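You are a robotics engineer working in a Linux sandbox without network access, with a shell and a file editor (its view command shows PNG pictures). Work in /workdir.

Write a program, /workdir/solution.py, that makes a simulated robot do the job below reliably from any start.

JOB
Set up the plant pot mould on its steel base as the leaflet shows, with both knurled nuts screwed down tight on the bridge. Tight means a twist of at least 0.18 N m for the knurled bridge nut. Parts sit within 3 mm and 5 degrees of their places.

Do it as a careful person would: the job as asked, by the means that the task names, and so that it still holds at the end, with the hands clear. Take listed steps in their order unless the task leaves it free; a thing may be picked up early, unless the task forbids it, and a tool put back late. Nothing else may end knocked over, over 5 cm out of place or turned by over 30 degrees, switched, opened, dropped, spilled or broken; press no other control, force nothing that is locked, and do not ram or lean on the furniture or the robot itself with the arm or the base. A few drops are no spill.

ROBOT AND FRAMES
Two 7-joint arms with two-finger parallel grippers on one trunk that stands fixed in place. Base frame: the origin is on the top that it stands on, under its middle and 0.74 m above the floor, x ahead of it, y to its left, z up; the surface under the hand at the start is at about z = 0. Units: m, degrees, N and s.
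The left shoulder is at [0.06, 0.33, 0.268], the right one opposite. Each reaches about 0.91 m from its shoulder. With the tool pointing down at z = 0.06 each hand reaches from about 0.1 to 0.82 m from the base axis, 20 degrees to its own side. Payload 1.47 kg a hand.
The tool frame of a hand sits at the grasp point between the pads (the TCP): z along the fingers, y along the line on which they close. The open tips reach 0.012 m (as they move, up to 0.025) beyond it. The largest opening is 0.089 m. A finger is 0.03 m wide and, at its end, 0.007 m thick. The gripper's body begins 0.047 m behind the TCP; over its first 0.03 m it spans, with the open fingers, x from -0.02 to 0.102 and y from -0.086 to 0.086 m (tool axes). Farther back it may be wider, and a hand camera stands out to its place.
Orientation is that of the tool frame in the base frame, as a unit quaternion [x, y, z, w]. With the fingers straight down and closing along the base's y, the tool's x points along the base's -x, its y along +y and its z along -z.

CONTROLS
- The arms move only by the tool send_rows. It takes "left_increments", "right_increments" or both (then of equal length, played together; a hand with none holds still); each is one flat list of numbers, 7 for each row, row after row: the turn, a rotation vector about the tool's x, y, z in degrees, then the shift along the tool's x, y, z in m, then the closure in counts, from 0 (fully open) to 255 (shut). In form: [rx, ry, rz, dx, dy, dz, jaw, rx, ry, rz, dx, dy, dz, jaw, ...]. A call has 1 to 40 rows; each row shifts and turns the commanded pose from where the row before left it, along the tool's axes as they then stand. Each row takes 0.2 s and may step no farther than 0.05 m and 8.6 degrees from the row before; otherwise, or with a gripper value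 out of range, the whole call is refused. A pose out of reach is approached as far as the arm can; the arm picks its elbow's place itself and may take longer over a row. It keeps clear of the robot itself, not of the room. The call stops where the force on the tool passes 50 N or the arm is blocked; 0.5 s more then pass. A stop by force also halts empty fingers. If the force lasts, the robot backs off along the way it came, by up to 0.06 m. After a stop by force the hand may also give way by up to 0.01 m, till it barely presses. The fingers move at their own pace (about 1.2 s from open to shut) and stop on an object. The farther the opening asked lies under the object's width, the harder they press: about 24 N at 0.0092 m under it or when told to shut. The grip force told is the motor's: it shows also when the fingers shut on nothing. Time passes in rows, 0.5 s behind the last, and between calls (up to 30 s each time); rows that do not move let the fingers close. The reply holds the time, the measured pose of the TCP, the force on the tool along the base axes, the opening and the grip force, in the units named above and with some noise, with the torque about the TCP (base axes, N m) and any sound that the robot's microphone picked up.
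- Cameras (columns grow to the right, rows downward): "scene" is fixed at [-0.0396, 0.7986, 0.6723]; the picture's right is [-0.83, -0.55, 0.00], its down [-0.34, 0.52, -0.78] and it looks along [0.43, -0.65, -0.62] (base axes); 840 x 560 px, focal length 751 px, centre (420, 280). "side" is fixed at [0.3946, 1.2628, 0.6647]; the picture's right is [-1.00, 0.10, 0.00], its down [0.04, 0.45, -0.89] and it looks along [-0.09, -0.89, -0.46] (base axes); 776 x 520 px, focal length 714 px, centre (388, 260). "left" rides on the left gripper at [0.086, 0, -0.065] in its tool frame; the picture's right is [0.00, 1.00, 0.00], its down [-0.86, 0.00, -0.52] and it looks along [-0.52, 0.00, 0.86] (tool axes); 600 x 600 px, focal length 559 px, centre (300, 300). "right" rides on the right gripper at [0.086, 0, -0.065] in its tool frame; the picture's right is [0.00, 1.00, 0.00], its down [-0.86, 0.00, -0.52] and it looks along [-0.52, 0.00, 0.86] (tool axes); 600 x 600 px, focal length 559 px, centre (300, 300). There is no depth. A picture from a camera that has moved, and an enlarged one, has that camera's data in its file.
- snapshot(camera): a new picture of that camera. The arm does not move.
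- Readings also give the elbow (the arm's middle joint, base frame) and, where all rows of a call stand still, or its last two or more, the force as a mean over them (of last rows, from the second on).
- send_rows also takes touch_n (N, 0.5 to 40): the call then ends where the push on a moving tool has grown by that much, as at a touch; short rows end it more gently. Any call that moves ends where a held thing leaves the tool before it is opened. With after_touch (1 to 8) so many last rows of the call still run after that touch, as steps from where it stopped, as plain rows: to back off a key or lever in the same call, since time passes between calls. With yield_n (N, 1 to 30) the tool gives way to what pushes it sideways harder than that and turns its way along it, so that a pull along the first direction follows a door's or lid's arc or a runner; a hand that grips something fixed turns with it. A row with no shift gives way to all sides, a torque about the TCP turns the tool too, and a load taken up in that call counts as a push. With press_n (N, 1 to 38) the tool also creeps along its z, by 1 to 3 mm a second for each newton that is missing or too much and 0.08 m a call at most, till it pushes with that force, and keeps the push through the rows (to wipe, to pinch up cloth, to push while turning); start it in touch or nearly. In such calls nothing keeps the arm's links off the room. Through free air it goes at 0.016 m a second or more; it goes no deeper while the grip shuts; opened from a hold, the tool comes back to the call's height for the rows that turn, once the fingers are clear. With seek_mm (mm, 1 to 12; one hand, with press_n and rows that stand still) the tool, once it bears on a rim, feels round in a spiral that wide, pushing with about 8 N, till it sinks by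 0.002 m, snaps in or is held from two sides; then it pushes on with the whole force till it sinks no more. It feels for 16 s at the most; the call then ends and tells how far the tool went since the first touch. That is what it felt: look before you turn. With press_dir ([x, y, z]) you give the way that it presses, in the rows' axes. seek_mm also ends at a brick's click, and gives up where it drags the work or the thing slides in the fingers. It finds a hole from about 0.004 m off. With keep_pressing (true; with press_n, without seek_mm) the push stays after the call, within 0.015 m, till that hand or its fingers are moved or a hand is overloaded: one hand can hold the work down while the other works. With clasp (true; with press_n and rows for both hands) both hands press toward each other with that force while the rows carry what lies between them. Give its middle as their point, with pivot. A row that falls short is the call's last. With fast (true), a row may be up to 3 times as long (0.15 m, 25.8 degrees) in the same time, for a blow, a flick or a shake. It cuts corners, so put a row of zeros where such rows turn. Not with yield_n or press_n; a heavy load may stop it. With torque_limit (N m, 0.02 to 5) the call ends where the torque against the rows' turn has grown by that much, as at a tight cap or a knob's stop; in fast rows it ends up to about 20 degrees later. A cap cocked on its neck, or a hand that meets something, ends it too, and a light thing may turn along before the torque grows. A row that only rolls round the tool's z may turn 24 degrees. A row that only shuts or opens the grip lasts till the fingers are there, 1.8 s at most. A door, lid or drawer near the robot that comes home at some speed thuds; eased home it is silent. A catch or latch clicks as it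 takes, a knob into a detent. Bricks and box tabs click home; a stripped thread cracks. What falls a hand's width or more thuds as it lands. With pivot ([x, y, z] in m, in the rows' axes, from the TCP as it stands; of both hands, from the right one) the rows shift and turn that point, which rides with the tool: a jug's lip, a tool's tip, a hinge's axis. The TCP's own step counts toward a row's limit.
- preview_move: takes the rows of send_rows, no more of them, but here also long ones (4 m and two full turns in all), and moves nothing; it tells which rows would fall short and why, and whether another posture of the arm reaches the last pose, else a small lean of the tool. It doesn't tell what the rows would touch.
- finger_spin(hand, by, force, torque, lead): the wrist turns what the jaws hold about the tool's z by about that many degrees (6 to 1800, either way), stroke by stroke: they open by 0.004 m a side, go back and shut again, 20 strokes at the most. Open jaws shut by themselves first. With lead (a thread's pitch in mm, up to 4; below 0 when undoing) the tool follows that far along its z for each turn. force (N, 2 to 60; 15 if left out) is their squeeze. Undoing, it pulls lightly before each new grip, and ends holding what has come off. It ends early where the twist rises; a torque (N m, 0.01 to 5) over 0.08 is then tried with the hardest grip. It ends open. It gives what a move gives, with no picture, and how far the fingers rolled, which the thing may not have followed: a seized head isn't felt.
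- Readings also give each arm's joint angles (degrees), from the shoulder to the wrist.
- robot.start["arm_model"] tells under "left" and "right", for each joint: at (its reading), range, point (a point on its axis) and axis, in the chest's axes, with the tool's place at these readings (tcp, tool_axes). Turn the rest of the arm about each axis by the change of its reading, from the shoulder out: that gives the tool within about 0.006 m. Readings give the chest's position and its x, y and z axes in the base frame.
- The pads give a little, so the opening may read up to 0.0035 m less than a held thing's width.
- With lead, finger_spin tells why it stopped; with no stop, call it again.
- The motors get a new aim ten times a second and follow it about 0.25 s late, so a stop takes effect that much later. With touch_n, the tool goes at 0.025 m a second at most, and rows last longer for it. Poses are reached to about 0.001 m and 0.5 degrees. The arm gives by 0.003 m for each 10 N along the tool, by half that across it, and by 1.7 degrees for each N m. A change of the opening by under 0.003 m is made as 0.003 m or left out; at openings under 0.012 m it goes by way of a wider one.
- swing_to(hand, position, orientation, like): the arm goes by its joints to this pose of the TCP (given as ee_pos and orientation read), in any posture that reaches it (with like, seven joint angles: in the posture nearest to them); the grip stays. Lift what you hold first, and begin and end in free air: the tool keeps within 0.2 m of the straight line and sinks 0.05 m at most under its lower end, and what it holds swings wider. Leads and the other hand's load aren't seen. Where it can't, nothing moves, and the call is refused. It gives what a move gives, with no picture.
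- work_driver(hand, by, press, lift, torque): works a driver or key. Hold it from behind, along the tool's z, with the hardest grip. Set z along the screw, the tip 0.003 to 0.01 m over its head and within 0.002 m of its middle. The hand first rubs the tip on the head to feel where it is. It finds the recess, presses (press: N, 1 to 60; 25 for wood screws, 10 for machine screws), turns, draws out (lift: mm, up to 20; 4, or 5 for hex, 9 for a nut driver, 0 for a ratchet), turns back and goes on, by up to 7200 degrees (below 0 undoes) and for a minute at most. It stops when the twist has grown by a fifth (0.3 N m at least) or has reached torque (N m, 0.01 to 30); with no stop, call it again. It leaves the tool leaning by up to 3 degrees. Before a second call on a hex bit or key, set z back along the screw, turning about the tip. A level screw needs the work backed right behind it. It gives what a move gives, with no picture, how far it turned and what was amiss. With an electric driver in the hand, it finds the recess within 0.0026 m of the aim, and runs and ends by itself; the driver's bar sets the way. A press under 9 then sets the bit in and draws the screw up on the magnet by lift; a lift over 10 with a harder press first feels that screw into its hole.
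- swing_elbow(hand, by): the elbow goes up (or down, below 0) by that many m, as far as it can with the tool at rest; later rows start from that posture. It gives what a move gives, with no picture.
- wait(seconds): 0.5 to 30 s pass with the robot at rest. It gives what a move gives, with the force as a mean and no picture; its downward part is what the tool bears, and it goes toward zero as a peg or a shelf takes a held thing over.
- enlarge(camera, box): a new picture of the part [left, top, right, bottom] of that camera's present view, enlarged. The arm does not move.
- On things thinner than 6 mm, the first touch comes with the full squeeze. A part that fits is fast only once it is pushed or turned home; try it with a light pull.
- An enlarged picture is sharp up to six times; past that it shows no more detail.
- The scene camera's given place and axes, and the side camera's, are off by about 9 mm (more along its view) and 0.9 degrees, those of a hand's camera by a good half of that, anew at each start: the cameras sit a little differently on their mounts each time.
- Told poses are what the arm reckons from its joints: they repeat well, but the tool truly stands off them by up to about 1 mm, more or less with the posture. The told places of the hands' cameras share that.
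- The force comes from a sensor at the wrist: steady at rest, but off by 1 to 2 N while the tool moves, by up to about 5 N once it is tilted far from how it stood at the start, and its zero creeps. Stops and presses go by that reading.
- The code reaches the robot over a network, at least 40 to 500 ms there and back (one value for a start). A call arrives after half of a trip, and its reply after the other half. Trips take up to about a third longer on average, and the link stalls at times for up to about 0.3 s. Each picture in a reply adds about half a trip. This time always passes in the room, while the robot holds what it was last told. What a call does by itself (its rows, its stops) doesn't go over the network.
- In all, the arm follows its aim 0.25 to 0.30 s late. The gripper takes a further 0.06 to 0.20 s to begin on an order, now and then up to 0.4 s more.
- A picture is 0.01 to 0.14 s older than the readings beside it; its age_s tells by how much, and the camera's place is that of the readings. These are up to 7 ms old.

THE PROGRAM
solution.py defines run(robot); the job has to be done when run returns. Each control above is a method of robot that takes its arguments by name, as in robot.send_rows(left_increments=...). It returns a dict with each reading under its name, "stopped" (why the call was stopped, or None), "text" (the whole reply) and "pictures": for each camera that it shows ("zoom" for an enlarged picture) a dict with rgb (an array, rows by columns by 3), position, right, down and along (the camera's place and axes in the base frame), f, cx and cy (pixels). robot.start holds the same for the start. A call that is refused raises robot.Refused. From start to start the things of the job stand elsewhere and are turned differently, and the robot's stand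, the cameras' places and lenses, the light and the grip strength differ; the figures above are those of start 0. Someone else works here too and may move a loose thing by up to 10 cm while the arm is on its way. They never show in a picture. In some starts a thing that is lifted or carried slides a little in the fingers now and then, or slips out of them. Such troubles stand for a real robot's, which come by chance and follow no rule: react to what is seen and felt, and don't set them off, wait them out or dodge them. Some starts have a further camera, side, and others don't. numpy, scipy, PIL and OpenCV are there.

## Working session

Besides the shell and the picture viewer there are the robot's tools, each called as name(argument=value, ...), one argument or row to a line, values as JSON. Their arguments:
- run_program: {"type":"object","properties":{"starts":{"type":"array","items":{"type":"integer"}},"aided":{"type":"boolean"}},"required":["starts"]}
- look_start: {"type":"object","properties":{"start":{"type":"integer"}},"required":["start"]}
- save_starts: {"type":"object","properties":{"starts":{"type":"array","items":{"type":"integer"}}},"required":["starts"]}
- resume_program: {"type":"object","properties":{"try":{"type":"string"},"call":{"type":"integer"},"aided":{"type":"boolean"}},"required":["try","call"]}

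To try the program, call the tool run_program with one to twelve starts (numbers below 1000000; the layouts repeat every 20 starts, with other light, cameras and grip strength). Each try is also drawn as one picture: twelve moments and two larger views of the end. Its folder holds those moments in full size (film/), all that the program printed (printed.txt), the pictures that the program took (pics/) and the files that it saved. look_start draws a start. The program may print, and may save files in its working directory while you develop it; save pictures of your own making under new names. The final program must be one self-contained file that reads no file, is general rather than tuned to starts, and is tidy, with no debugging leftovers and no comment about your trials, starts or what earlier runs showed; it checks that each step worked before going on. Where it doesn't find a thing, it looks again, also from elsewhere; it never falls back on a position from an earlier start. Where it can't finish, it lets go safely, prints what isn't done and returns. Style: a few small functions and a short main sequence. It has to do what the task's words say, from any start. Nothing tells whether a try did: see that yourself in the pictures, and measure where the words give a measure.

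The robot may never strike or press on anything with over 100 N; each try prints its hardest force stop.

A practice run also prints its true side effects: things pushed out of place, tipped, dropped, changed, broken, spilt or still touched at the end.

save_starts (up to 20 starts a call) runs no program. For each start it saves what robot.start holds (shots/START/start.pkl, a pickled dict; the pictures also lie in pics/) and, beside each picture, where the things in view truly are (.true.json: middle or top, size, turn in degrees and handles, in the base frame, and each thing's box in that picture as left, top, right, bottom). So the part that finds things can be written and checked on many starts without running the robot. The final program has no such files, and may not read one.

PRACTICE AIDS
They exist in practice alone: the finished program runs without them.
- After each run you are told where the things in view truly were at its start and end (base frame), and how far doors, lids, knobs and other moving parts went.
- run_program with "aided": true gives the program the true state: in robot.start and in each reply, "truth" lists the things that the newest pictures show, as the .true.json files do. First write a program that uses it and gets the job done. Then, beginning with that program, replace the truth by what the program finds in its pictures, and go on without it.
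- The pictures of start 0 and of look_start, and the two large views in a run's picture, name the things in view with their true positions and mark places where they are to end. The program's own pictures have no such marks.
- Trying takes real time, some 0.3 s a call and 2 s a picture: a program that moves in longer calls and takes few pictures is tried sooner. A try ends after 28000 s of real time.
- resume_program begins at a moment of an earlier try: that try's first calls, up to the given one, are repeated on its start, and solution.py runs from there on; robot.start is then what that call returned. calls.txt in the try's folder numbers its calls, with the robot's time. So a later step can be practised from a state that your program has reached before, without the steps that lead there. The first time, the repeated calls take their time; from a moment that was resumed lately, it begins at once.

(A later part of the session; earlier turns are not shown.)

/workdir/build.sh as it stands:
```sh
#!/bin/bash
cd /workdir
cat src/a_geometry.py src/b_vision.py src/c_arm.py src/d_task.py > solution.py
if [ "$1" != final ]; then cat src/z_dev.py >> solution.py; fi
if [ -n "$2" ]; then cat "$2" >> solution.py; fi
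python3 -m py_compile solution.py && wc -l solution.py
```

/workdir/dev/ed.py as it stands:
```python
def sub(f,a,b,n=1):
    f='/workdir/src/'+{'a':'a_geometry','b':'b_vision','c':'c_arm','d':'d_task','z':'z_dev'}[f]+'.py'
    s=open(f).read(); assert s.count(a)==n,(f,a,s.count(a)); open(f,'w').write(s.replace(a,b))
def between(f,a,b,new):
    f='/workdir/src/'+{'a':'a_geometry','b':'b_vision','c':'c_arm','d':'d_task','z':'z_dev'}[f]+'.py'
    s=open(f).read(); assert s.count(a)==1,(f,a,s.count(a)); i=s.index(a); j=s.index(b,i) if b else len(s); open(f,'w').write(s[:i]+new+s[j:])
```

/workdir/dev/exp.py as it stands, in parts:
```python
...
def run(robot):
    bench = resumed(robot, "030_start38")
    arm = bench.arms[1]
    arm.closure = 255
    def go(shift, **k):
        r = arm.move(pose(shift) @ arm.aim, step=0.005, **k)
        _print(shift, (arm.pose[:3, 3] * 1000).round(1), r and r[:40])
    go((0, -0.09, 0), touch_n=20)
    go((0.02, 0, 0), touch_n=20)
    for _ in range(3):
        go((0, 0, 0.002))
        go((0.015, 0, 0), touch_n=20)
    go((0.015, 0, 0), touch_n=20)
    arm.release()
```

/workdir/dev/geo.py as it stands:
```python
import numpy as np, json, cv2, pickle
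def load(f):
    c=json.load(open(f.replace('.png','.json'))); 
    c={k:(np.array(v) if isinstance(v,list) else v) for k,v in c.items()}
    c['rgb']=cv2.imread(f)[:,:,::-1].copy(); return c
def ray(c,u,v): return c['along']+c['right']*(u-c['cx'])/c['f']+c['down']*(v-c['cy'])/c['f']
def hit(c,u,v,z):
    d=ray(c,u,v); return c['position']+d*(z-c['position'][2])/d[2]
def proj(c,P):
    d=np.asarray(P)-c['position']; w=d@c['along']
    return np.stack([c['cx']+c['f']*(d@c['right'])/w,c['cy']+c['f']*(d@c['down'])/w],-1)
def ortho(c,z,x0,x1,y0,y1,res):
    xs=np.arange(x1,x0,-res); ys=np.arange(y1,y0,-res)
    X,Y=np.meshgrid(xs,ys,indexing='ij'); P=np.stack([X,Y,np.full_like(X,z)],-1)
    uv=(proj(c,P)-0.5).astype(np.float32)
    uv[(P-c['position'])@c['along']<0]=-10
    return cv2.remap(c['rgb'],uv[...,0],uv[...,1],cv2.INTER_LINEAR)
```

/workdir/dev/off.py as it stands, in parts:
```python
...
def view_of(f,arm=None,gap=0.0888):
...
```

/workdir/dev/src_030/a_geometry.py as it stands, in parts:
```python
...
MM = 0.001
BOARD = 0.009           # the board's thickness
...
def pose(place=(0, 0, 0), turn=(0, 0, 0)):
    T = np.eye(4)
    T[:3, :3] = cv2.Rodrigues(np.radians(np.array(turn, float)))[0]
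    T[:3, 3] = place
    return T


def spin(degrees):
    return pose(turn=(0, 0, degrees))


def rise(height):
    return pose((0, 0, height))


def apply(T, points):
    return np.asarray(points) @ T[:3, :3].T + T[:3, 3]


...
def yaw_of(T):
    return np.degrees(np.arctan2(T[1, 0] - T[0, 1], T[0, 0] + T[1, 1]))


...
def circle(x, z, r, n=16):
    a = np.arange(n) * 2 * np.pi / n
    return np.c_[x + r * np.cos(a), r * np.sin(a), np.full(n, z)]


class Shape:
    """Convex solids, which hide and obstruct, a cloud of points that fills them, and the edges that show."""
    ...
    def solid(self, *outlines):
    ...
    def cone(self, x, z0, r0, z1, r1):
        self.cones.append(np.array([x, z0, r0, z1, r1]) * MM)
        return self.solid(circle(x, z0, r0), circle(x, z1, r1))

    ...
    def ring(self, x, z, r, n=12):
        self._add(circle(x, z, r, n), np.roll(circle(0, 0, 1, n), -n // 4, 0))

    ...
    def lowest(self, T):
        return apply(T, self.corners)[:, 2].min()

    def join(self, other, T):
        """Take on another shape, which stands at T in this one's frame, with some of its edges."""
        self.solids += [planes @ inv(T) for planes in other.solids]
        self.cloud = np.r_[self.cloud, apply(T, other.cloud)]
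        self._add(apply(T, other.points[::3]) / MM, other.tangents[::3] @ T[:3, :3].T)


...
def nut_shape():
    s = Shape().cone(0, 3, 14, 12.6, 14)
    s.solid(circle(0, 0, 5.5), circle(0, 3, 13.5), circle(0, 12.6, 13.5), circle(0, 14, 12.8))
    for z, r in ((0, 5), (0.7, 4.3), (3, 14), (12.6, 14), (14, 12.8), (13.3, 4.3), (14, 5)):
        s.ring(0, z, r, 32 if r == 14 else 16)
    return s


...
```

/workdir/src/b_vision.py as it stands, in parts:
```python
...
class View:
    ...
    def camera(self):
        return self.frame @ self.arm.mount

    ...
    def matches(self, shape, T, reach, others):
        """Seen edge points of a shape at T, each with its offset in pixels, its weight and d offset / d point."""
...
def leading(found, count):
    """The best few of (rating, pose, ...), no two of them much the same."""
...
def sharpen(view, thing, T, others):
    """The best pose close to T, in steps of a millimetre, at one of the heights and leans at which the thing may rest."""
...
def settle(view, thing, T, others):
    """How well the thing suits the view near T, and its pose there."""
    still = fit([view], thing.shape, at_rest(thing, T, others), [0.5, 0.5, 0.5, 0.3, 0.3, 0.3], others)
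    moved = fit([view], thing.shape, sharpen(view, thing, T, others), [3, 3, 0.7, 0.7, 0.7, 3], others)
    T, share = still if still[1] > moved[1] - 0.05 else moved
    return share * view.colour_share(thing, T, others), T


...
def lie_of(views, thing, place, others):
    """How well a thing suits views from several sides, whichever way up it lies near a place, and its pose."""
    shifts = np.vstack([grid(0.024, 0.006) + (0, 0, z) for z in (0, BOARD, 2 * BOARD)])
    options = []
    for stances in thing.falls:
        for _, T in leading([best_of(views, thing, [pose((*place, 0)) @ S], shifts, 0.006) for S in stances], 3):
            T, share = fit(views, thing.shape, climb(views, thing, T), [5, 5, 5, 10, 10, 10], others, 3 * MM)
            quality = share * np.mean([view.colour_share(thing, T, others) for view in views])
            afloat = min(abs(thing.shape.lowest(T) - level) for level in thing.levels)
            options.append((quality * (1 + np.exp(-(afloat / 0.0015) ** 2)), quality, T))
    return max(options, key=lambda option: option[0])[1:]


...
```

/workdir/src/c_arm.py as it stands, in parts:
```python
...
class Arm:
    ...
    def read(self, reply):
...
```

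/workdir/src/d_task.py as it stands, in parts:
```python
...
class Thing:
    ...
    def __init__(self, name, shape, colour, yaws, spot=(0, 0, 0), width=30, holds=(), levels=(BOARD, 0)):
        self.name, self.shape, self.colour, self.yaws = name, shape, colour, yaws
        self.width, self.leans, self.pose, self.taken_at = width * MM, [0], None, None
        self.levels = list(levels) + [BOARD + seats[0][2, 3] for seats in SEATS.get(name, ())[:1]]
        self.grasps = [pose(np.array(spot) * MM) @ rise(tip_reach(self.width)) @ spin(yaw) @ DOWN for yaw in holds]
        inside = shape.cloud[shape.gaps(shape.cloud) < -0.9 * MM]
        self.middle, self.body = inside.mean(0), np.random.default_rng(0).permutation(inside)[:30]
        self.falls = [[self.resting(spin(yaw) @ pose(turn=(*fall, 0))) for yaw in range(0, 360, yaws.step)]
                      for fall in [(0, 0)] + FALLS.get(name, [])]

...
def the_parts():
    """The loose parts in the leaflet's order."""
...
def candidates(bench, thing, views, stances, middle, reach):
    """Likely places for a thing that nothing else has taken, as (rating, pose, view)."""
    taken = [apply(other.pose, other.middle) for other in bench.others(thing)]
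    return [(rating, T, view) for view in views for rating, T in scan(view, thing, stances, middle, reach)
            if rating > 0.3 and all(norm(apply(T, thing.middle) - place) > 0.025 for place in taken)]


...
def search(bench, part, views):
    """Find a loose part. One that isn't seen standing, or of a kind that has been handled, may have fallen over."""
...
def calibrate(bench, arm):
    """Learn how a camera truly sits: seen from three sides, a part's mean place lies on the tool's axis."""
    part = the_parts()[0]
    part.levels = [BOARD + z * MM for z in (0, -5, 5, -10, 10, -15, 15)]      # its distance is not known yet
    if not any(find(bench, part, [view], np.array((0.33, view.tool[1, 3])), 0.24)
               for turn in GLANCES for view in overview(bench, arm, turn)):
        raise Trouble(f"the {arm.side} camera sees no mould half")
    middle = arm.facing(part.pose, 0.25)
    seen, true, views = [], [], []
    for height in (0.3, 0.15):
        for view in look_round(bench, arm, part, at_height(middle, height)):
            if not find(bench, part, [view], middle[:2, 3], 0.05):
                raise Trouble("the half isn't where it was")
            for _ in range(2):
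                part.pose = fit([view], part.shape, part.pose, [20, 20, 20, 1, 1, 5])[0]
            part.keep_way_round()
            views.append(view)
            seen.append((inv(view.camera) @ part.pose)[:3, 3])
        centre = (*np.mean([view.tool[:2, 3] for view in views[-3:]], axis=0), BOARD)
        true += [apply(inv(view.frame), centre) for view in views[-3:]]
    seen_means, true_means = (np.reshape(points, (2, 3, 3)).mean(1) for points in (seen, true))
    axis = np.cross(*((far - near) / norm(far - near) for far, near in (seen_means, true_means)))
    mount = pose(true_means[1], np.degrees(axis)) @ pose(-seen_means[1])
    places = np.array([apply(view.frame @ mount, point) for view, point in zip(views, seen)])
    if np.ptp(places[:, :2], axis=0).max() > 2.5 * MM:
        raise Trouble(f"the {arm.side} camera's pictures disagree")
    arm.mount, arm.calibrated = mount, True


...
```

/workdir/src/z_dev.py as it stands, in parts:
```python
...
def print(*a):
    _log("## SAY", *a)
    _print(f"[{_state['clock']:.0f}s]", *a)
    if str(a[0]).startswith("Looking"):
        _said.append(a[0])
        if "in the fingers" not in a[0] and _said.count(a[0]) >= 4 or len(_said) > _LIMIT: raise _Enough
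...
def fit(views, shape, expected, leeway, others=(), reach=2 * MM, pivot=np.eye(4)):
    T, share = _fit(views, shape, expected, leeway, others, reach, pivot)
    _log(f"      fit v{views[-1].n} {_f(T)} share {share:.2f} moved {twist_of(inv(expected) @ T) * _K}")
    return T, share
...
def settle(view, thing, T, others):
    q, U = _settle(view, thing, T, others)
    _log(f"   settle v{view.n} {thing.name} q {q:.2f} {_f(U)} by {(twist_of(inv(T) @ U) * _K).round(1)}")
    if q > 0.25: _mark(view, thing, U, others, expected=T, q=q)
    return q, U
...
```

```bash
cd /workdir; cat > dev/t33.py <<'E'
from off import *
import re
sets=[]
for run in ['029_start12','030_start18','030_start38','033_start14','033_start9']:
    L=[l for l in open(f'/workdir/runs/{run}/log.txt') if '## lie' in l and ' nut ' in l]
    if run.startswith('030'): L=L[:3]
    for l in L:
        n=int(re.search(r'lie v(\d+)',l)[1]); tilt=int(re.search(r'tilt (\d+)',l)[1])
        if 60<tilt<120: continue
        flipped = tilt>90 and not (run=='033_start9' and n in (92,98))
        F=[f for f in pickle.load(open(f'/workdir/runs/{run}/fits.pkl','rb')) if f['view']==n][-1]
        sets.append((run,n,flipped,F['T']))
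nut=the_parts()[-1]
rings=[(0, 5), (0.7, 4.3), (3, 14), (12.6, 14), (14, 12.8), (13.3, 4.3), (14, 5)]
for run,n,flipped,T in sets:
    views=[view_of(f'/workdir/runs/{run}/v{k:03d}.pkl') for k in range(n,n+3)]
    c=apply(T,(0,0,0.007)); 
    for name,S in (('up  ',pose((*c[:2],0.009))),('flip',pose((*c[:2],0.023),(180,0,0)))):
        U,share=fit(views,nut.shape,S,[5,5,5,3,3,3],[],3*MM)
        acc={}
        for v in views:
            P,off,w,_=v.matches(nut.shape,U,MM,[])
            loc=apply(inv(U),P)/MM
            eye=apply(inv(U),v.camera[:3,3])
            for p,wi in zip(loc,w):
                key=[(z,r) for z,r in rings if abs(p[2]-z)<0.05 and abs(np.hypot(*p[:2])-r)<0.05]
                key=key[0] if key else 'flank'
                near = p[:2]@eye[:2]>0
                acc.setdefault(str(key)+('n' if near else 'f'),[]).append(wi)
        print(run,n,'FLIPPED' if flipped else 'upright',name,f'{share:.2f} low {nut.shape.lowest(U)*1000:.1f}',' '.join(f"{k.replace(' ','')}:{np.mean(np.array(a)>0.2):.1f}/{np.mean(a):.2f}" for k,a in sorted(acc.items()) if len(a)>5))
E
cd dev; python3 t33.py
```

```text
029_start12 8 FLIPPED up   0.65 low 7.3 (12.6,14)f:1.0/0.85 (12.6,14)n:0.5/0.31 (14,12.8)f:0.6/0.45 (14,12.8)n:0.0/0.02 (14,5)f:0.8/0.59 (14,5)n:0.2/0.14 (3,14)n:1.0/0.71 flankn:0.8/0.51
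029_start12 8 FLIPPED flip 0.78 low 8.9 (0,5)f:0.7/0.46 (0,5)n:0.9/0.63 (12.6,14)n:1.0/0.72 (14,12.8)n:0.4/0.15 (3,14)f:1.0/0.88 (3,14)n:0.5/0.32 flankn:0.9/0.54
029_start12 11 upright up   0.77 low 9.3 (12.6,14)f:1.0/0.84 (12.6,14)n:0.6/0.42 (14,12.8)f:0.7/0.54 (14,12.8)n:0.7/0.45 (14,5)f:0.6/0.54 (14,5)n:1.0/0.90 (3,14)n:0.9/0.78 flankn:0.7/0.30
029_start12 11 upright flip 0.71 low 10.7 (0,5)f:0.0/0.06 (0,5)n:0.3/0.21 (12.6,14)n:0.9/0.80 (14,12.8)n:0.7/0.30 (3,14)f:1.0/0.80 (3,14)n:0.7/0.47 flankn:0.8/0.32
029_start12 20 upright up   0.80 low 9.1 (12.6,14)f:1.0/0.75 (12.6,14)n:0.6/0.38 (14,12.8)f:0.8/0.50 (14,12.8)n:0.8/0.53 (14,5)f:0.8/0.68 (14,5)n:1.0/0.75 (3,14)n:0.9/0.75 flankn:0.7/0.27
029_start12 20 upright flip 0.72 low 10.4 (0,5)f:0.1/0.06 (0,5)n:0.2/0.23 (12.6,14)n:0.9/0.72 (14,12.8)n:0.9/0.44 (3,14)f:0.9/0.65 (3,14)n:0.9/0.46 flankn:0.8/0.34
030_start18 84 upright up   0.80 low 9.1 (12.6,14)f:0.9/0.70 (12.6,14)n:0.6/0.36 (14,12.8)f:0.9/0.60 (14,12.8)n:0.9/0.51 (14,5)f:0.8/0.76 (14,5)n:1.0/0.92 (3,14)n:0.9/0.76 flankn:0.5/0.27
030_start18 84 upright flip 0.66 low 10.3 (0,5)f:0.0/0.04 (0,5)n:0.3/0.20 (12.6,14)n:0.9/0.76 (14,12.8)n:0.7/0.33 (3,14)f:0.9/0.59 (3,14)n:0.7/0.47 flankn:0.7/0.32
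030_start18 93 upright up   0.83 low 9.3 (12.6,14)f:0.9/0.68 (12.6,14)n:0.6/0.36 (14,12.8)f:0.9/0.62 (14,12.8)n:0.9/0.49 (14,5)f:0.9/0.81 (14,5)n:1.0/0.91 (3,14)n:0.9/0.75 flankn:0.6/0.27
030_start18 93 upright flip 0.67 low 10.5 (0,5)f:0.1/0.09 (0,5)n:0.3/0.20 (12.6,14)n:0.9/0.74 (14,12.8)n:0.8/0.40 (3,14)f:0.9/0.60 (3,14)n:0.8/0.51 flankn:0.7/0.29
030_start18 102 upright up   0.82 low 9.0 (12.6,14)f:0.9/0.66 (12.6,14)n:0.6/0.37 (14,12.8)f:0.9/0.61 (14,12.8)n:0.9/0.53 (14,5)f:0.9/0.75 (14,5)n:1.0/0.91 (3,14)n:0.9/0.77 flankn:0.6/0.30
030_start18 102 upright flip 0.71 low 10.3 (0,5)f:0.1/0.11 (0,5)n:0.3/0.24 (12.6,14)n:0.9/0.77 (14,12.8)n:0.7/0.32 (3,14)f:1.0/0.59 (3,14)n:0.8/0.45 flankn:0.7/0.34
030_start38 66 upright up   0.79 low 9.1 (12.6,14)f:0.9/0.75 (12.6,14)n:0.6/0.44 (14,12.8)f:0.8/0.51 (14,12.8)n:0.9/0.46 (14,5)f:0.8/0.67 (14,5)n:1.0/0.90 (3,14)n:0.9/0.69 flankn:0.7/0.50
030_start38 66 upright flip 0.69 low 10.5 (0,5)f:0.1/0.09 (0,5)n:0.3/0.21 (12.6,14)n:0.9/0.73 (14,12.8)n:0.5/0.26 (3,14)f:0.9/0.64 (3,14)n:0.8/0.48 flankn:0.8/0.57
030_start38 75 upright up   0.81 low 9.1 (12.6,14)f:1.0/0.77 (12.6,14)n:0.6/0.40 (14,12.8)f:0.8/0.48 (14,12.8)n:0.9/0.50 (14,5)f:0.7/0.64 (14,5)n:1.0/0.95 (3,14)n:0.9/0.73 flankn:0.9/0.43
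030_start38 75 upright flip 0.73 low 10.5 (0,5)f:0.1/0.06 (0,5)n:0.2/0.19 (12.6,14)n:1.0/0.78 (14,12.8)n:0.5/0.26 (3,14)f:1.0/0.67 (3,14)n:0.8/0.47 flankn:0.9/0.48
030_start38 84 upright up   0.81 low 9.1 (12.6,14)f:1.0/0.77 (12.6,14)n:0.6/0.39 (14,12.8)f:0.8/0.51 (14,12.8)n:0.8/0.43 (14,5)f:0.8/0.71 (14,5)n:1.0/0.87 (3,14)n:0.9/0.75 flankn:0.8/0.47
030_start38 84 upright flip 0.74 low 10.4 (0,5)f:0.1/0.09 (0,5)n:0.3/0.20 (12.6,14)n:0.9/0.76 (14,12.8)n:0.7/0.29 (3,14)f:1.0/0.67 (3,14)n:0.9/0.45 flankn:0.9/0.54
033_start14 66 upright up   0.75 low 8.8 (12.6,14)f:0.9/0.68 (12.6,14)n:0.6/0.38 (14,12.8)f:0.7/0.45 (14,12.8)n:0.9/0.49 (14,5)f:0.8/0.73 (14,5)n:0.9/0.86 (3,14)n:0.9/0.69 flankn:0.5/0.28
033_start14 66 upright flip 0.65 low 10.1 (0,5)f:0.2/0.11 (0,5)n:0.2/0.16 (12.6,14)n:0.9/0.77 (14,12.8)n:0.8/0.25 (3,14)f:0.9/0.54 (3,14)n:0.7/0.47 flankn:0.5/0.31
033_start9 76 FLIPPED up   0.56 low 6.4 (12.6,14)f:0.9/0.70 (12.6,14)n:0.5/0.31 (14,12.8)f:0.5/0.28 (14,12.8)n:0.0/0.02 (14,5)f:0.8/0.58 (14,5)n:0.1/0.11 (3,14)n:0.8/0.50 flankn:0.6/0.37
033_start9 76 FLIPPED flip 0.66 low 7.9 (0,5)f:0.7/0.43 (0,5)n:1.0/0.70 (12.6,14)n:0.9/0.55 (14,12.8)n:0.0/0.08 (3,14)f:1.0/0.70 (3,14)n:0.4/0.33 flankn:0.6/0.37
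033_start9 83 FLIPPED up   0.57 low 6.5 (12.6,14)f:0.9/0.73 (12.6,14)n:0.5/0.36 (14,12.8)f:0.5/0.30 (14,12.8)n:0.0/0.05 (14,5)f:0.8/0.59 (14,5)n:0.2/0.15 (3,14)n:0.8/0.52 flankn:0.7/0.53
033_start9 83 FLIPPED flip 0.73 low 8.1 (0,5)f:0.7/0.41 (0,5)n:1.0/0.65 (12.6,14)n:0.8/0.57 (14,12.8)n:0.0/0.07 (3,14)f:0.9/0.69 (3,14)n:0.6/0.40 flankn:0.7/0.56
033_start9 86 FLIPPED up   0.64 low 7.7 (12.6,14)f:1.0/0.81 (12.6,14)n:0.5/0.38 (14,12.8)f:0.5/0.34 (14,12.8)n:0.1/0.05 (14,5)f:0.8/0.62 (14,5)n:0.2/0.19 (3,14)n:0.9/0.71 flankn:0.8/0.56
033_start9 86 FLIPPED flip 0.82 low 9.3 (0,5)f:0.7/0.62 (0,5)n:1.0/0.75 (12.6,14)n:0.9/0.72 (14,12.8)n:0.3/0.14 (3,14)f:1.0/0.84 (3,14)n:0.6/0.38 flankn:0.9/0.56
033_start9 92 upright up   0.70 low 8.2 (12.6,14)f:0.9/0.70 (12.6,14)n:0.5/0.41 (14,12.8)f:0.5/0.32 (14,12.8)n:0.7/0.45 (14,5)f:0.6/0.44 (14,5)n:0.9/0.76 (3,14)n:0.9/0.61 flankn:0.8/0.54
033_start9 92 upright flip 0.68 low 9.4 (0,5)f:0.2/0.19 (0,5)n:0.5/0.35 (12.6,14)n:0.9/0.64 (3,14)f:0.8/0.64 (3,14)n:0.8/0.46 flankn:0.8/0.58
033_start9 98 upright up   0.70 low 8.2 (12.6,14)f:0.9/0.72 (12.6,14)n:0.6/0.41 (14,12.8)f:0.6/0.37 (14,12.8)n:0.6/0.48 (14,5)f:0.6/0.45 (14,5)n:1.0/0.72 (3,14)n:0.8/0.64 flankn:0.6/0.37
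033_start9 98 upright flip 0.70 low 9.5 (0,5)f:0.2/0.13 (0,5)n:0.5/0.32 (12.6,14)n:0.9/0.70 (14,12.8)n:0.5/0.20 (3,14)f:0.9/0.64 (3,14)n:0.8/0.47 flankn:0.6/0.41
033_start9 105 upright up   0.81 low 9.3 (12.6,14)f:0.9/0.73 (12.6,14)n:0.6/0.39 (14,12.8)f:0.7/0.52 (14,12.8)n:0.9/0.56 (14,5)f:1.0/0.75 (14,5)n:1.0/0.81 (3,14)n:0.9/0.71 flankn:0.7/0.43
033_start9 105 upright flip 0.68 low 10.5 (0,5)f:0.1/0.11 (0,5)n:0.2/0.20 (12.6,14)n:1.0/0.68 (14,12.8)n:0.9/0.47 (3,14)f:0.9/0.62 (3,14)n:0.9/0.52 flankn:0.7/0.42
```

```bash
cd /workdir; cat > dev/t34.py <<'E'
exec(open('t33.py').read().split("nut=the_parts")[0])
def mk(ns):
    s = Shape().cone(0, 3, 14, 12.6, 14)
    s.solid(circle(0, 0, 5.5), circle(0, 3, 13.5), circle(0, 12.6, 13.5), circle(0, 14, 12.8))
    for (z, r),n in zip(((0, 5), (0.7, 4.3), (3, 14), (12.6, 14), (14, 12.8), (13.3, 4.3), (14, 5)),ns):
        if n: s.ring(0, z, r, n)
    return s
V={(run,n):[view_of(f'/workdir/runs/{run}/v{k:03d}.pkl') for k in range(n,n+3)] for run,n,_,_ in sets}
for ns in [(16,16,32,32,16,16,16),(32,16,32,32,32,16,32),(32,0,32,32,32,0,32),(32,32,32,32,32,32,32),(48,0,32,32,48,0,48)]:
    sh=mk(ns); out=[]
    for run,n,flipped,T in sets:
        c=apply(T,(0,0,0.007)); q=[]
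        for S0 in (pose((*c[:2],0.009)),pose((*c[:2],0.023),(180,0,0))):
            q.append(max(fit(V[run,n],sh,rise(dz)@S0@spin(a),[5,5,5,10,10,10],[],3*MM)[1] for dz,a in ((-0.002,0),(0,10),(0.002,20))))
        out.append((q[0]-q[1])*(-1 if flipped else 1))
    print(ns,np.array(out), min(out))
E
cd dev; python3 t34.py
```

```text
(16, 16, 32, 32, 16, 16, 16) [0.13 0.06 0.1  0.1  0.13 0.09 0.07 0.09 0.08 0.08 0.13 0.12 0.14 0.04 0.06 0.11] 0.04255258358670333
(32, 16, 32, 32, 32, 16, 32) [0.18 0.13 0.19 0.24 0.27 0.2  0.19 0.19 0.18 0.15 0.17 0.17 0.21 0.08 0.11 0.2 ] 0.07732901681679238
(32, 0, 32, 32, 32, 0, 32) [0.18 0.13 0.19 0.24 0.27 0.2  0.19 0.19 0.18 0.15 0.17 0.17 0.21 0.08 0.11 0.2 ] 0.07732901681679238
(32, 32, 32, 32, 32, 32, 32) [0.18 0.13 0.19 0.24 0.27 0.2  0.19 0.19 0.18 0.15 0.17 0.17 0.21 0.08 0.11 0.2 ] 0.07732901681679238
(48, 0, 32, 32, 48, 0, 48) [0.18 0.15 0.16 0.17 0.22 0.17 0.16 0.12 0.13 0.13 0.2  0.2  0.22 0.07 0.09 0.14] 0.06700843567837178
```

```bash
cd /workdir/dev; python3 - <<'E'
from ed import *
sub('a','''    for z, r in ((0, 5), (0.7, 4.3), (3, 14), (12.6, 14), (14, 12.8), (13.3, 4.3), (14, 5)):
        s.ring(0, z, r, 32 if r == 14 else 16)''','''    for z, r in ((0, 5), (3, 14), (12.6, 14), (14, 12.8), (14, 5)):
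        s.ring(0, z, r, 32)''')
sub('b','(afloat / 0.0015)','(afloat / 0.004)')
E
cd ..; grep -v "  fit v\|settle" runs/033_start9/log.txt | awk -F'[[s]' '$2>=56 && $2<=100' | cut -c1-150; cat runs/033_start9/printed.txt | tail -30 | cut -c1-250
```

```text
[56s 77r]   left at [307.6 296.9 149.6] yaw 52.1 tilt [ 0.26 -0.  ] F [0.3 0.  0.1] gap 72.0 J [57, -58, -47, 162, -42, 71, -85] 
[56s 78r] view 7 left tool [307.6 296.9 149.6] yaw 52.1 tilt [ 0.26 -0.  ] gap 72.0
[56s 79r] #  find half [267.9 300.7   9.2] yaw -70.0 tilt [ 0.23 -0.05]
[56s 79r] ## mount left [ 4.31 -1.85 -0.8   0.52  0.02  0.02]
[59s 83r]   left at [307.2 296.8 270.9] yaw 52.0 tilt [ 0.2  -0.16] F [0.1 0.1 0. ] gap 72.0 J [60, -60, -34, 146, -29, 90, -87] 
[62s 87r]   left at [363.5 542.1 330. ] yaw -145.0 tilt [0.07 0.14] F [ 0.2  0.4 -0.1] gap 72.0 J [-34, -21, -1, 121, 0, 80, 0] 
[64s 88r]   right at [ 470.2 -148.6  330.3] yaw 180.0 tilt [-0.34  0.  ] F [-0.4 -0.2 -0.1] gap 88.9 J [22, -6, 2, 107, 0, 79, 24] 
[65s 90r]   right at [ 470.  -149.9  329.9] yaw 179.9 tilt [-0.11 -0.11] F [-0.3 -0.1  0.1] gap 88.9 J [22, -6, 1, 107, 0, 79, 24] 
[65s 91r] view 8 right tool [ 470.  -149.9  329.9] yaw 179.9 tilt [-0.11 -0.11] gap 88.9
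[65s 92r] #  find half [306.3 -83.8   8.9] yaw 75.5 tilt [-0.17  0.03]
[70s 99r]   right at [305.9 -83.8 300.2] yaw -15.1 tilt [ 0.1  -0.13] F [-0.3  0.   0.5] gap 88.9 J [8, -30, 30, 129, 15, 78, -134] 
[72s 102r]   right at [305.9 -83.8 300. ] yaw -15.1 tilt [ 0.1  -0.13] F [0.  0.1 0.2] gap 72.0 J [8, -30, 30, 129, 15, 78, -134] 
[73s 103r]   right at [305.9 -83.8 300. ] yaw -15.1 tilt [ 0.1  -0.13] F [-0.1  0.1  0.2] gap 72.0 J [8, -30, 30, 129, 15, 78, -134] 
[74s 104r]   right at [305.9 -83.8 300. ] yaw -15.1 tilt [ 0.1  -0.13] F [-0.2  0.1  0.1] gap 72.0 J [8, -30, 30, 129, 15, 78, -134] 
[74s 105r] view 9 right tool [305.9 -83.8 300. ] yaw -15.1 tilt [ 0.1  -0.13] gap 72.0
[74s 106r] #  find half NOT FOUND
[74s 106r] ## SAY Looking again: the half isn't where it was.
[80s 114r]   right at [ 469.7 -149.7  329.7] yaw -180.0 tilt [ 0.11 -0.23] F [-0.3 -0.1  0.1] gap 72.0 J [19, -6, 5, 107, 0, 79, 23] 
[81s 116r]   right at [ 469.6 -149.7  329.7] yaw -179.9 tilt [ 0.11 -0.23] F [-0.2 -0.1  0. ] gap 88.9 J [19, -6, 5, 107, 0, 79, 23] 
[82s 117r]   right at [ 469.6 -149.7  329.8] yaw -179.9 tilt [ 0.11 -0.23] F [-0.3  0.1  0. ] gap 88.9 J [19, -6, 5, 107, 0, 79, 23] 
[82s 118r] view 10 right tool [ 469.6 -149.7  329.8] yaw -179.9 tilt [ 0.11 -0.23] gap 88.9
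[82s 119r] #  find half [306.1 -83.5   8.9] yaw 75.6 tilt [-0.17  0.02]
[88s 127r]   right at [306.4 -84.2 299.8] yaw -14.8 tilt [-0.01 -0.11] F [-0.3  0.2  0. ] gap 88.9 J [7, -30, 30, 129, 15, 78, -135] 
[90s 128r]   right at [306.4 -84.2 299.8] yaw -14.9 tilt [-0.01 -0.11] F [-0.2  0.   0.1] gap 72.0 J [7, -30, 30, 129, 15, 78, -135] 
[91s 129r]   right at [306.4 -84.2 299.8] yaw -14.9 tilt [-0.01 -0.11] F [-0.3  0.1  0. ] gap 72.0 J [7, -30, 30, 129, 15, 78, -135] 
[92s 130r]   right at [306.4 -84.2 299.8] yaw -14.9 tilt [-0.01 -0.11] F [-0.3  0.2 -0.1] gap 72.0 J [7, -30, 30, 129, 15, 78, -135] 
[92s 131r] view 11 right tool [306.4 -84.2 299.8] yaw -14.9 tilt [-0.01 -0.11] gap 72.0
[92s 132r] #  find half [294.  -76.2   8.9] yaw 75.2 tilt [0.03 0.15]
[97s 136r]   right at [306.2 -83.5 299.9] yaw -135.0 tilt [-0.19  0.17] F [-0.2  0.  -0.2] gap 72.0 J [-21, -43, 48, 127, 30, 86, -30] 
[99s 138r]   right at [306.2 -83.4 299.9] yaw -134.8 tilt [-0.19  0.17] F [-0.5  0.  -0.2] gap 72.0 J [-21, -43, 48, 127, 30, 86, -30] 
[99s 139r] view 12 right tool [306.2 -83.4 299.9] yaw -134.8 tilt [-0.19  0.17] gap 72.0
[99s 139r] #  find half [299.6 -77.2   8.9] yaw 74.9 tilt [-0.04 -0.22]
[74s] Looking again: the half isn't where it was.
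[431s] Looking again: the collar isn't in the fingers.
[932s] Looking again: the nut isn't in the fingers.
[1044s] Looking again: the nut isn't in the fingers.
[1478s] Looking again: the nut won't stand.
[1766s] The mould is set up.
```

```bash
cd /workdir; grep "settle v9 \|settle v11 \|settle v12 " runs/033_start9/log.txt | cut -c1-150; python3 - <<'E'
import cv2, numpy as np
cv2.imwrite('dev/a.png',np.hstack([cv2.imread(f'runs/033_start9/v{n:03d}.jpg') for n in (9,11)]))
E
```

```text
[74s 106r]    settle v9 half q 0.28 [293.6 -77.    8.9] yaw 75.5 tilt [0.01 0.12] by [ 0.7  3.1 -0.1  0.1  0.   5.5]
[74s 106r]    settle v9 half q 0.22 [258.7 -68.2   9. ] yaw -104.6 tilt [0.12 0.15] by [-1.   2.3  0.  -0.2  0.1 -4.6]
[74s 106r]    settle v9 half q 0.08 [286.4 -83.7   9. ] yaw 50.0 tilt [-0.01  0.04] by [ 0.1 -0.1  0.   0.   0.  -0. ]
[74s 106r]    settle v9 half q 0.10 [291.2 -78.8   9. ] yaw -10.0 tilt [ 0.01 -0.  ] by [-0.1  0.  -0.   0.  -0.   0. ]
[74s 106r]    settle v9 half q 0.10 [296.4 -63.9   9. ] yaw 100.0 tilt [0.02 0.01] by [-0.1 -0.1  0.   0.  -0.   0. ]
[92s 131r]    settle v11 half q 0.41 [294.  -76.2   8.9] yaw 75.2 tilt [0.03 0.15] by [ 1.4  2.7 -0.1  0.2  0.   5.2]
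[92s 131r]    settle v11 half q 0.24 [259.3 -66.9   9. ] yaw -104.8 tilt [0.11 0.19] by [-2.2  2.8  0.  -0.2  0.1 -4.8]
[92s 132r]    settle v11 half q 0.07 [286.2 -83.5   9. ] yaw 50.0 tilt [-0.    0.03] by [ 0.1 -0.1  0.   0.   0.  -0. ]
[92s 132r]    settle v11 half q 0.16 [289.  -80.2   9. ] yaw -14.2 tilt [0.01 0.09] by [-1.8 -2.  -0.  -0.   0.1 -4.2]
[92s 132r]    settle v11 half q 0.10 [296.  -63.4   9. ] yaw 100.0 tilt [-0.02 -0.02] by [ 0.1  0.1 -0.  -0.   0.  -0. ]
[99s 139r]    settle v12 half q 0.48 [299.6 -77.2   8.9] yaw 74.9 tilt [-0.04 -0.22] by [ 0.8  1.8 -0.1 -0.2 -0.  -0.1]
[99s 139r]    settle v12 half q 0.15 [296.1 -68.5   9. ] yaw 95.0 tilt [0.01 0.01] by [ 0. -0. -0.  0. -0.  0.]
```

View /workdir/dev/a.png

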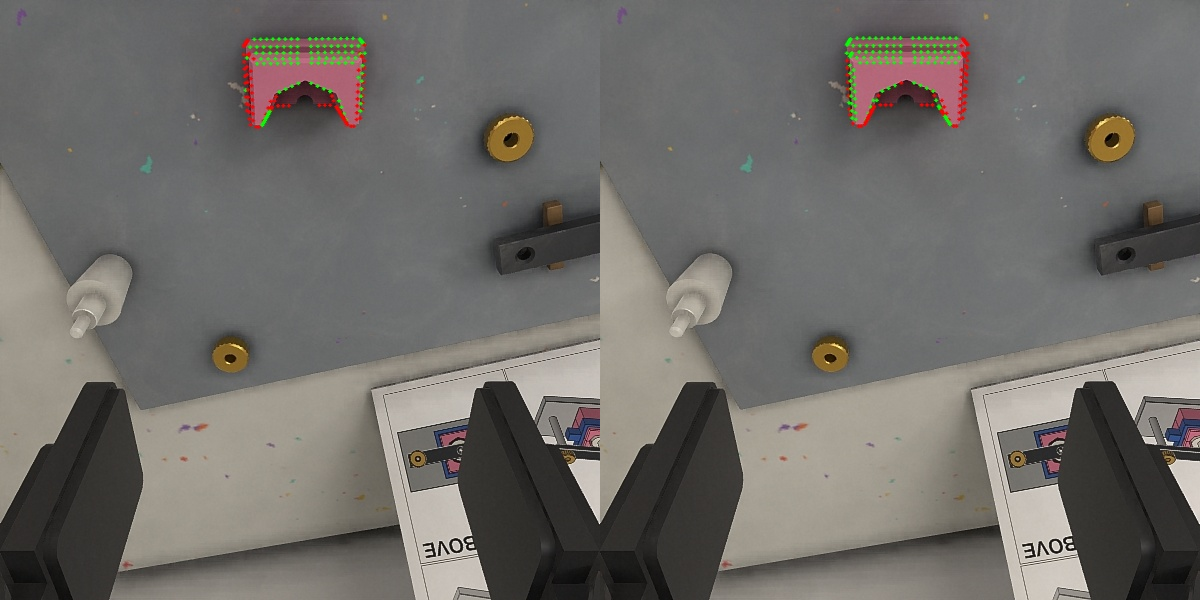

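```bash
cd /workdir/dev; python3 - <<'E'
from ed import *
sub('b','''moved = fit([view], thing.shape, sharpen(view, thing, T, others), [3, 3, 0.7, 0.7, 0.7, 3], others)''','''moved = fit([view], thing.shape, sharpen(view, thing, T, others), thing.leeway, others)''')
sub('c','''        self.levels = list(levels)''','''        self.leeway = [3, 3, 0.7, 0.7, 0.7, 3]
        self.levels = list(levels)''')
sub('d' if False else 'd','','') if False else None
E
grep -n "def calibrate" -A6 ../src/*.py | head -12; grep -n "self.leeway" ../src/*.py; cat ed.py
```

```text
../src/d_task.py:266:def calibrate(bench, arm):
../src/d_task.py-267-    """Learn how a camera truly sits: seen from three sides, a part's mean place lies on the tool's axis."""
../src/d_task.py-268-    part = the_parts()[0]
../src/d_task.py-269-    part.levels = [BOARD + z * MM for z in (0, -5, 5, -10, 10, -15, 15)]      # its distance is not known yet
../src/d_task.py-270-    if not any(find(bench, part, [view], np.array((0.33, view.tool[1, 3])), 0.24)
../src/d_task.py-271-               for turn in GLANCES for view in overview(bench, arm, turn)):
../src/d_task.py-272-        raise Trouble(f"the {arm.side} camera sees no mould half")
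--
../src/z_dev.py:93:def calibrate(bench, arm):
../src/z_dev.py-94-    m = arm.mount; _cal(bench, arm); _log("## mount", arm.side, (twist_of(inv(m) @ arm.mount) * _K).round(2))
../src/z_dev.py-95-_read = Arm.read
../src/z_dev.py-96-def _rd(self, reply):
def sub(f,a,b,n=1):
    f='/workdir/src/'+{'a':'a_geometry','b':'b_vision','c':'c_arm','d':'d_task','z':'z_dev'}[f]+'.py'
    s=open(f).read(); assert s.count(a)==n,(f,a,s.count(a)); open(f,'w').write(s.replace(a,b))
def between(f,a,b,new):
    f='/workdir/src/'+{'a':'a_geometry','b':'b_vision','c':'c_arm','d':'d_task','z':'z_dev'}[f]+'.py'
    s=open(f).read(); assert s.count(a)==1,(f,a,s.count(a)); i=s.index(a); j=s.index(b,i) if b else len(s); open(f,'w').write(s[:i]+new+s[j:])Traceback (most recent call last):
  File "<stdin>", line 3, in <module>
  File "/workdir/dev/ed.py", line 3, in sub
    s=open(f).read(); assert s.count(a)==n,(f,a,s.count(a)); open(f,'w').write(s.replace(a,b))
                             ^^^^^^^^^^^^^
AssertionError: ('/workdir/src/c_arm.py', '        self.levels = list(levels)', 0)
```

```bash
cd /workdir/dev; python3 - <<'E'
from ed import *
sub('d','''        self.levels = list(levels)''','''        self.leeway = [3, 3, 0.7, 0.7, 0.7, 3]
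        self.levels = list(levels)''')
E
cat > t35.py <<'E'
from off import *
from multiprocessing import Pool
import re
class B:
    def others(s,t): return []
def job(run):
    L=open(run+'/log.txt').read().split('\n')
    out=[]; n=None; mounts=0
    for l in L:
        m=re.search(r'\] view (\d+) ',l)
        if m: n=int(m[1])
        if '## mount' in l: mounts+=1
        if mounts==2: break
        m=re.search(r'find half \[\s*(\S+)\s+(\S+)',l)
        if m:
            v=view_of(f'{run}/v{n:03d}.pkl'); q=[]
            for lee in ([3, 3, 0.7, 0.7, 0.7, 3],[10,10,10,0.7,0.7,3]):
                part=the_parts()[0]; part.levels=[BOARD + z * MM for z in (0, -5, 5, -10, 10, -15, 15)]; part.leeway=lee
                found=leading(candidates(B(),part,[v],[spin(y) for y in part.yaws],np.array([float(m[1]),float(m[2])])*MM,0.05),6)
                tried=sorted([(*settle(v,part,T,[]),r) for r,T,_ in found],key=lambda t:-t[0]*t[2])
                rest=[t[0] for t in tried if abs((yaw_of(t[1])-yaw_of(tried[0][1])+180)%360-180)>20]
                q.append((tried[0][0],max(rest,default=0)) if tried else (0,0))
            out.append(q)
    o=np.array(out)
    return f"{run[-14:]} old min {o[:,0,0].min():.2f} mean {o[:,0,0].mean():.2f} wrong {o[:,0,1].max():.2f} | new min {o[:,1,0].min():.2f} mean {o[:,1,0].mean():.2f} wrong {o[:,1,1].max():.2f} margin {(o[:,0,0]-o[:,0,1]).min():.2f} {(o[:,1,0]-o[:,1,1]).min():.2f}" if len(o) else run
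runs=[r for r in sorted(glob.glob('/workdir/runs/0[23]*')) if glob.glob(r+'/v014.pkl') and '## mount' in open(r+'/log.txt').read()]
print(len(runs))
with Pool(4) as p:
    for r in p.imap(job,runs[-16:]): print(r,flush=True)
E
nproc; export OMP_NUM_THREADS=1; time timeout 550 python3 t35.py
```

```text
2
14
ns/023_start12 old min 0.53 mean 0.71 wrong 0.60 | new min 0.63 mean 0.76 wrong 0.60 margin 0.26 0.26
ns/023_start13 old min 0.45 mean 0.64 wrong 0.43 | new min 0.69 mean 0.79 wrong 0.44 margin 0.16 0.38
ns/023_start14 old min 0.56 mean 0.69 wrong 0.51 | new min 0.65 mean 0.77 wrong 0.51 margin 0.25 0.34
ns/023_start15 old min 0.43 mean 0.65 wrong 0.51 | new min 0.64 mean 0.77 wrong 0.58 margin 0.03 0.24
ns/023_start17 old min 0.46 mean 0.62 wrong 0.63 | new min 0.50 mean 0.73 wrong 0.62 margin 0.18 0.23
ns/023_start38 old min 0.48 mean 0.73 wrong 0.59 | new min 0.67 mean 0.76 wrong 0.58 margin 0.20 0.24
ns/030_start14 old min 0.54 mean 0.69 wrong 0.55 | new min 0.71 mean 0.79 wrong 0.60 margin 0.12 0.29
ns/030_start18 old min 0.36 mean 0.71 wrong 0.62 | new min 0.69 mean 0.79 wrong 0.63 margin 0.11 0.22
ns/030_start38 old min 0.50 mean 0.73 wrong 0.60 | new min 0.69 mean 0.77 wrong 0.60 margin 0.19 0.19
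uns/030_start9 old min 0.26 mean 0.64 wrong 0.47 | new min 0.64 mean 0.76 wrong 0.48 margin 0.02 0.34
ns/032_start18 old min 0.44 mean 0.72 wrong 0.33 | new min 0.68 mean 0.80 wrong 0.32 margin 0.20 0.39
uns/032_start9 old min 0.40 mean 0.65 wrong 0.56 | new min 0.48 mean 0.74 wrong 0.57 margin 0.12 0.21
ns/033_start14 old min 0.54 mean 0.69 wrong 0.53 | new min 0.69 mean 0.78 wrong 0.52 margin 0.11 0.32
uns/033_start9 old min 0.26 mean 0.64 wrong 0.30 | new min 0.58 mean 0.74 wrong 0.31 margin 0.08 0.27
real	3m58.418s
user	7m37.786s
sys	0m8.973s
```

```bash
cd /workdir/dev; python3 - <<'E'
from ed import *
sub('d','''    part.levels = [BOARD + z * MM for z in (0, -5, 5, -10, 10, -15, 15)]      # its distance is not known yet
''','''    part.levels = [BOARD + z * MM for z in (0, -5, 5, -10, 10, -15, 15)]      # its distance is not known yet
    part.leeway = [15, 15, 15, 1, 1, 5]
''')
sub('d','''part.pose = fit([view], part.shape, part.pose, [20, 20, 20, 1, 1, 5])[0]''','''part.pose = fit([view], part.shape, part.pose, part.leeway)[0]''')
E
cd ..; cp -r src dev/src_033; ./build.sh dev dev/drop.py
```

```text
1396 solution.py
```

run_program(
  starts=[21,22],
)

```text
start 21: the program ran to its end; ended at 2106 s after 786 calls; force stops 0; side effects: none; picture: runs/034_start21/film.png
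truly, at the start (base frame, m): steel mould base middle [0.222, 0.116, 0.063], turned -123.0 degrees; silicone mould half middle [0.279, 0.306, 0.037], turned -70.0 degrees; silicone mould half middle [0.279, -0.074, 0.037], turned 75.0 degrees; clamping collar middle [0.421, 0.42, 0.017], turned -139.0 degrees; pot core middle [0.405, -0.199, 0.05], turned -169.0 degrees; core bridge middle [0.429, 0.116, 0.025], turned -90.0 degrees; knurled bridge nut middle [0.473, 0.222, 0.016], turned -13.0 degrees; knurled bridge nut middle [0.312, -0.142, 0.016], turned -43.0 degrees; pot mould leaflet middle [0.636, 0.185, 0.133], turned -90.0 degrees; pot mould work board middle [0.339, 0.116, 0.01], turned -90.0 degrees
truly, at the end (base frame, m): steel mould base middle [0.222, 0.116, 0.063], turned -123.0 degrees; silicone mould half middle [0.328, 0.333, 0.027], turned -72.0 degrees; silicone mould half middle [0.279, -0.074, 0.037], turned 75.0 degrees; clamping collar middle [0.421, 0.42, 0.017], turned -139.0 degrees; pot core middle [0.405, -0.199, 0.05], turned -169.0 degrees; core bridge middle [0.429, 0.116, 0.025], turned -90.0 degrees; knurled bridge nut middle [0.473, 0.222, 0.016], turned -13.0 degrees; knurled bridge nut middle [0.312, -0.142, 0.016], turned -43.0 degrees
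[180s] Looking again: dev: the half isn't in the fingers.
[271s] Looking again: the half isn't in the fingers.
[367s] Looking again: the half isn't in the fingers.
[468s] Looking again: the half isn't in the fingers.
[571s] Looking again: the half isn't in the fingers.
[674s] Looking again: the half isn't in the fingers.
[776s] Looking again: the half isn't in the fingers.
[879s] Looking again: the half isn't in the fingers.
[974s] Looking again: the half isn't in the fingers.
[1078s] Looking again: the half isn't in the fingers.
[1172s] Looking again: the half isn't in the fingers.
[1276s] Looking again: the half isn't in the fingers.
[1382s] Looking again: the half isn't in the fingers.
[1479s] Looking again: the half isn't in the fingers.
[1585s] Looking again: the half isn't in the fingers.
[1690s] Looking again: the half isn't in the fingers.
[1797s] Looking again: the half isn't in the fingers.
[1899s] Looking again: the half isn't in the fingers.
[1999s] Looking again: the half isn't in the fingers.
[2102s] Looking again: the half isn't in the fingers.
[2106s] Not done: half, half, collar, core, bridge, nut, nut

start 22: the program ran to its end; ended at 2342 s after 986 calls; force stops 0; side effects: pm core was dropped, not set down; pm half1 was dropped, not set down; picture: runs/034_start22/film.png
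truly, at the start (base frame, m): steel mould base middle [0.205, 0.112, 0.061], turned 3.0 degrees; silicone mould half middle [0.279, 0.356, 0.037], turned -70.0 degrees; silicone mould half middle [0.279, -0.024, 0.037], turned 75.0 degrees; clamping collar middle [0.453, 0.455, 0.017], turned -102.0 degrees; pot core middle [0.42, -0.063, 0.05], turned -8.0 degrees; core bridge middle [0.429, 0.166, 0.025], turned -90.0 degrees; knurled bridge nut middle [0.477, 0.019, 0.016], turned 100.0 degrees; knurled bridge nut middle [0.492, -0.142, 0.016], turned 144.0 degrees; pot mould work board middle [0.339, 0.166, 0.01], turned -90.0 degrees; pot mould leaflet middle [0.629, 0.18, 0.133], turned -91.0 degrees
truly, at the end (base frame, m): steel mould base middle [0.205, 0.112, 0.061], turned 3.0 degrees; silicone mould half middle [0.204, 0.13, 0.046], turned 3.0 degrees; silicone mould half middle [0.225, -0.009, 0.027], turned 70.0 degrees; clamping collar middle [0.205, 0.112, 0.06], turned 3.0 degrees; pot core middle [0.205, 0.113, 0.07], turned 156.0 degrees; core bridge middle [0.204, 0.112, 0.102], turned -176.0 degrees; knurled bridge nut middle [0.279, 0.117, 0.122], turned 34.0 degrees; knurled bridge nut middle [0.493, -0.14, 0.016], turned 139.0 degrees; pot mould work board middle [0.339, 0.166, 0.01], turned -90.0 degrees
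[217s] Looking again: dev: the half isn't in the fingers.
[365s] Looking again: dev: the half isn't in the fingers.
[520s] Looking again: dev: the collar isn't in the fingers.
[652s] Looking again: the collar doesn't sit right.
[781s] Looking again: dev: the core isn't in the fingers.
[950s] Looking again: dev: the core isn't in the fingers.
[1078s] Looking again: dev: the core isn't in the fingers.
[1343s] Looking again: dev: the bridge isn't in the fingers.
[1476s] Looking again: the bridge isn't in the fingers.
[1664s] Looking again: dev: the nut isn't in the fingers.
[1766s] Looking again: the nut isn't in the fingers.
[1899s] Looking again: the nut isn't in the fingers.
[2043s] Looking again: the nut isn't in the fingers.
[2110s] Looking again: no hand can get at the nut.
[2188s] Looking again: no hand can get at the nut.
[2265s] Looking again: no hand can get at the nut.
[2342s] Looking again: no hand can get at the nut.
dev: gave up
```

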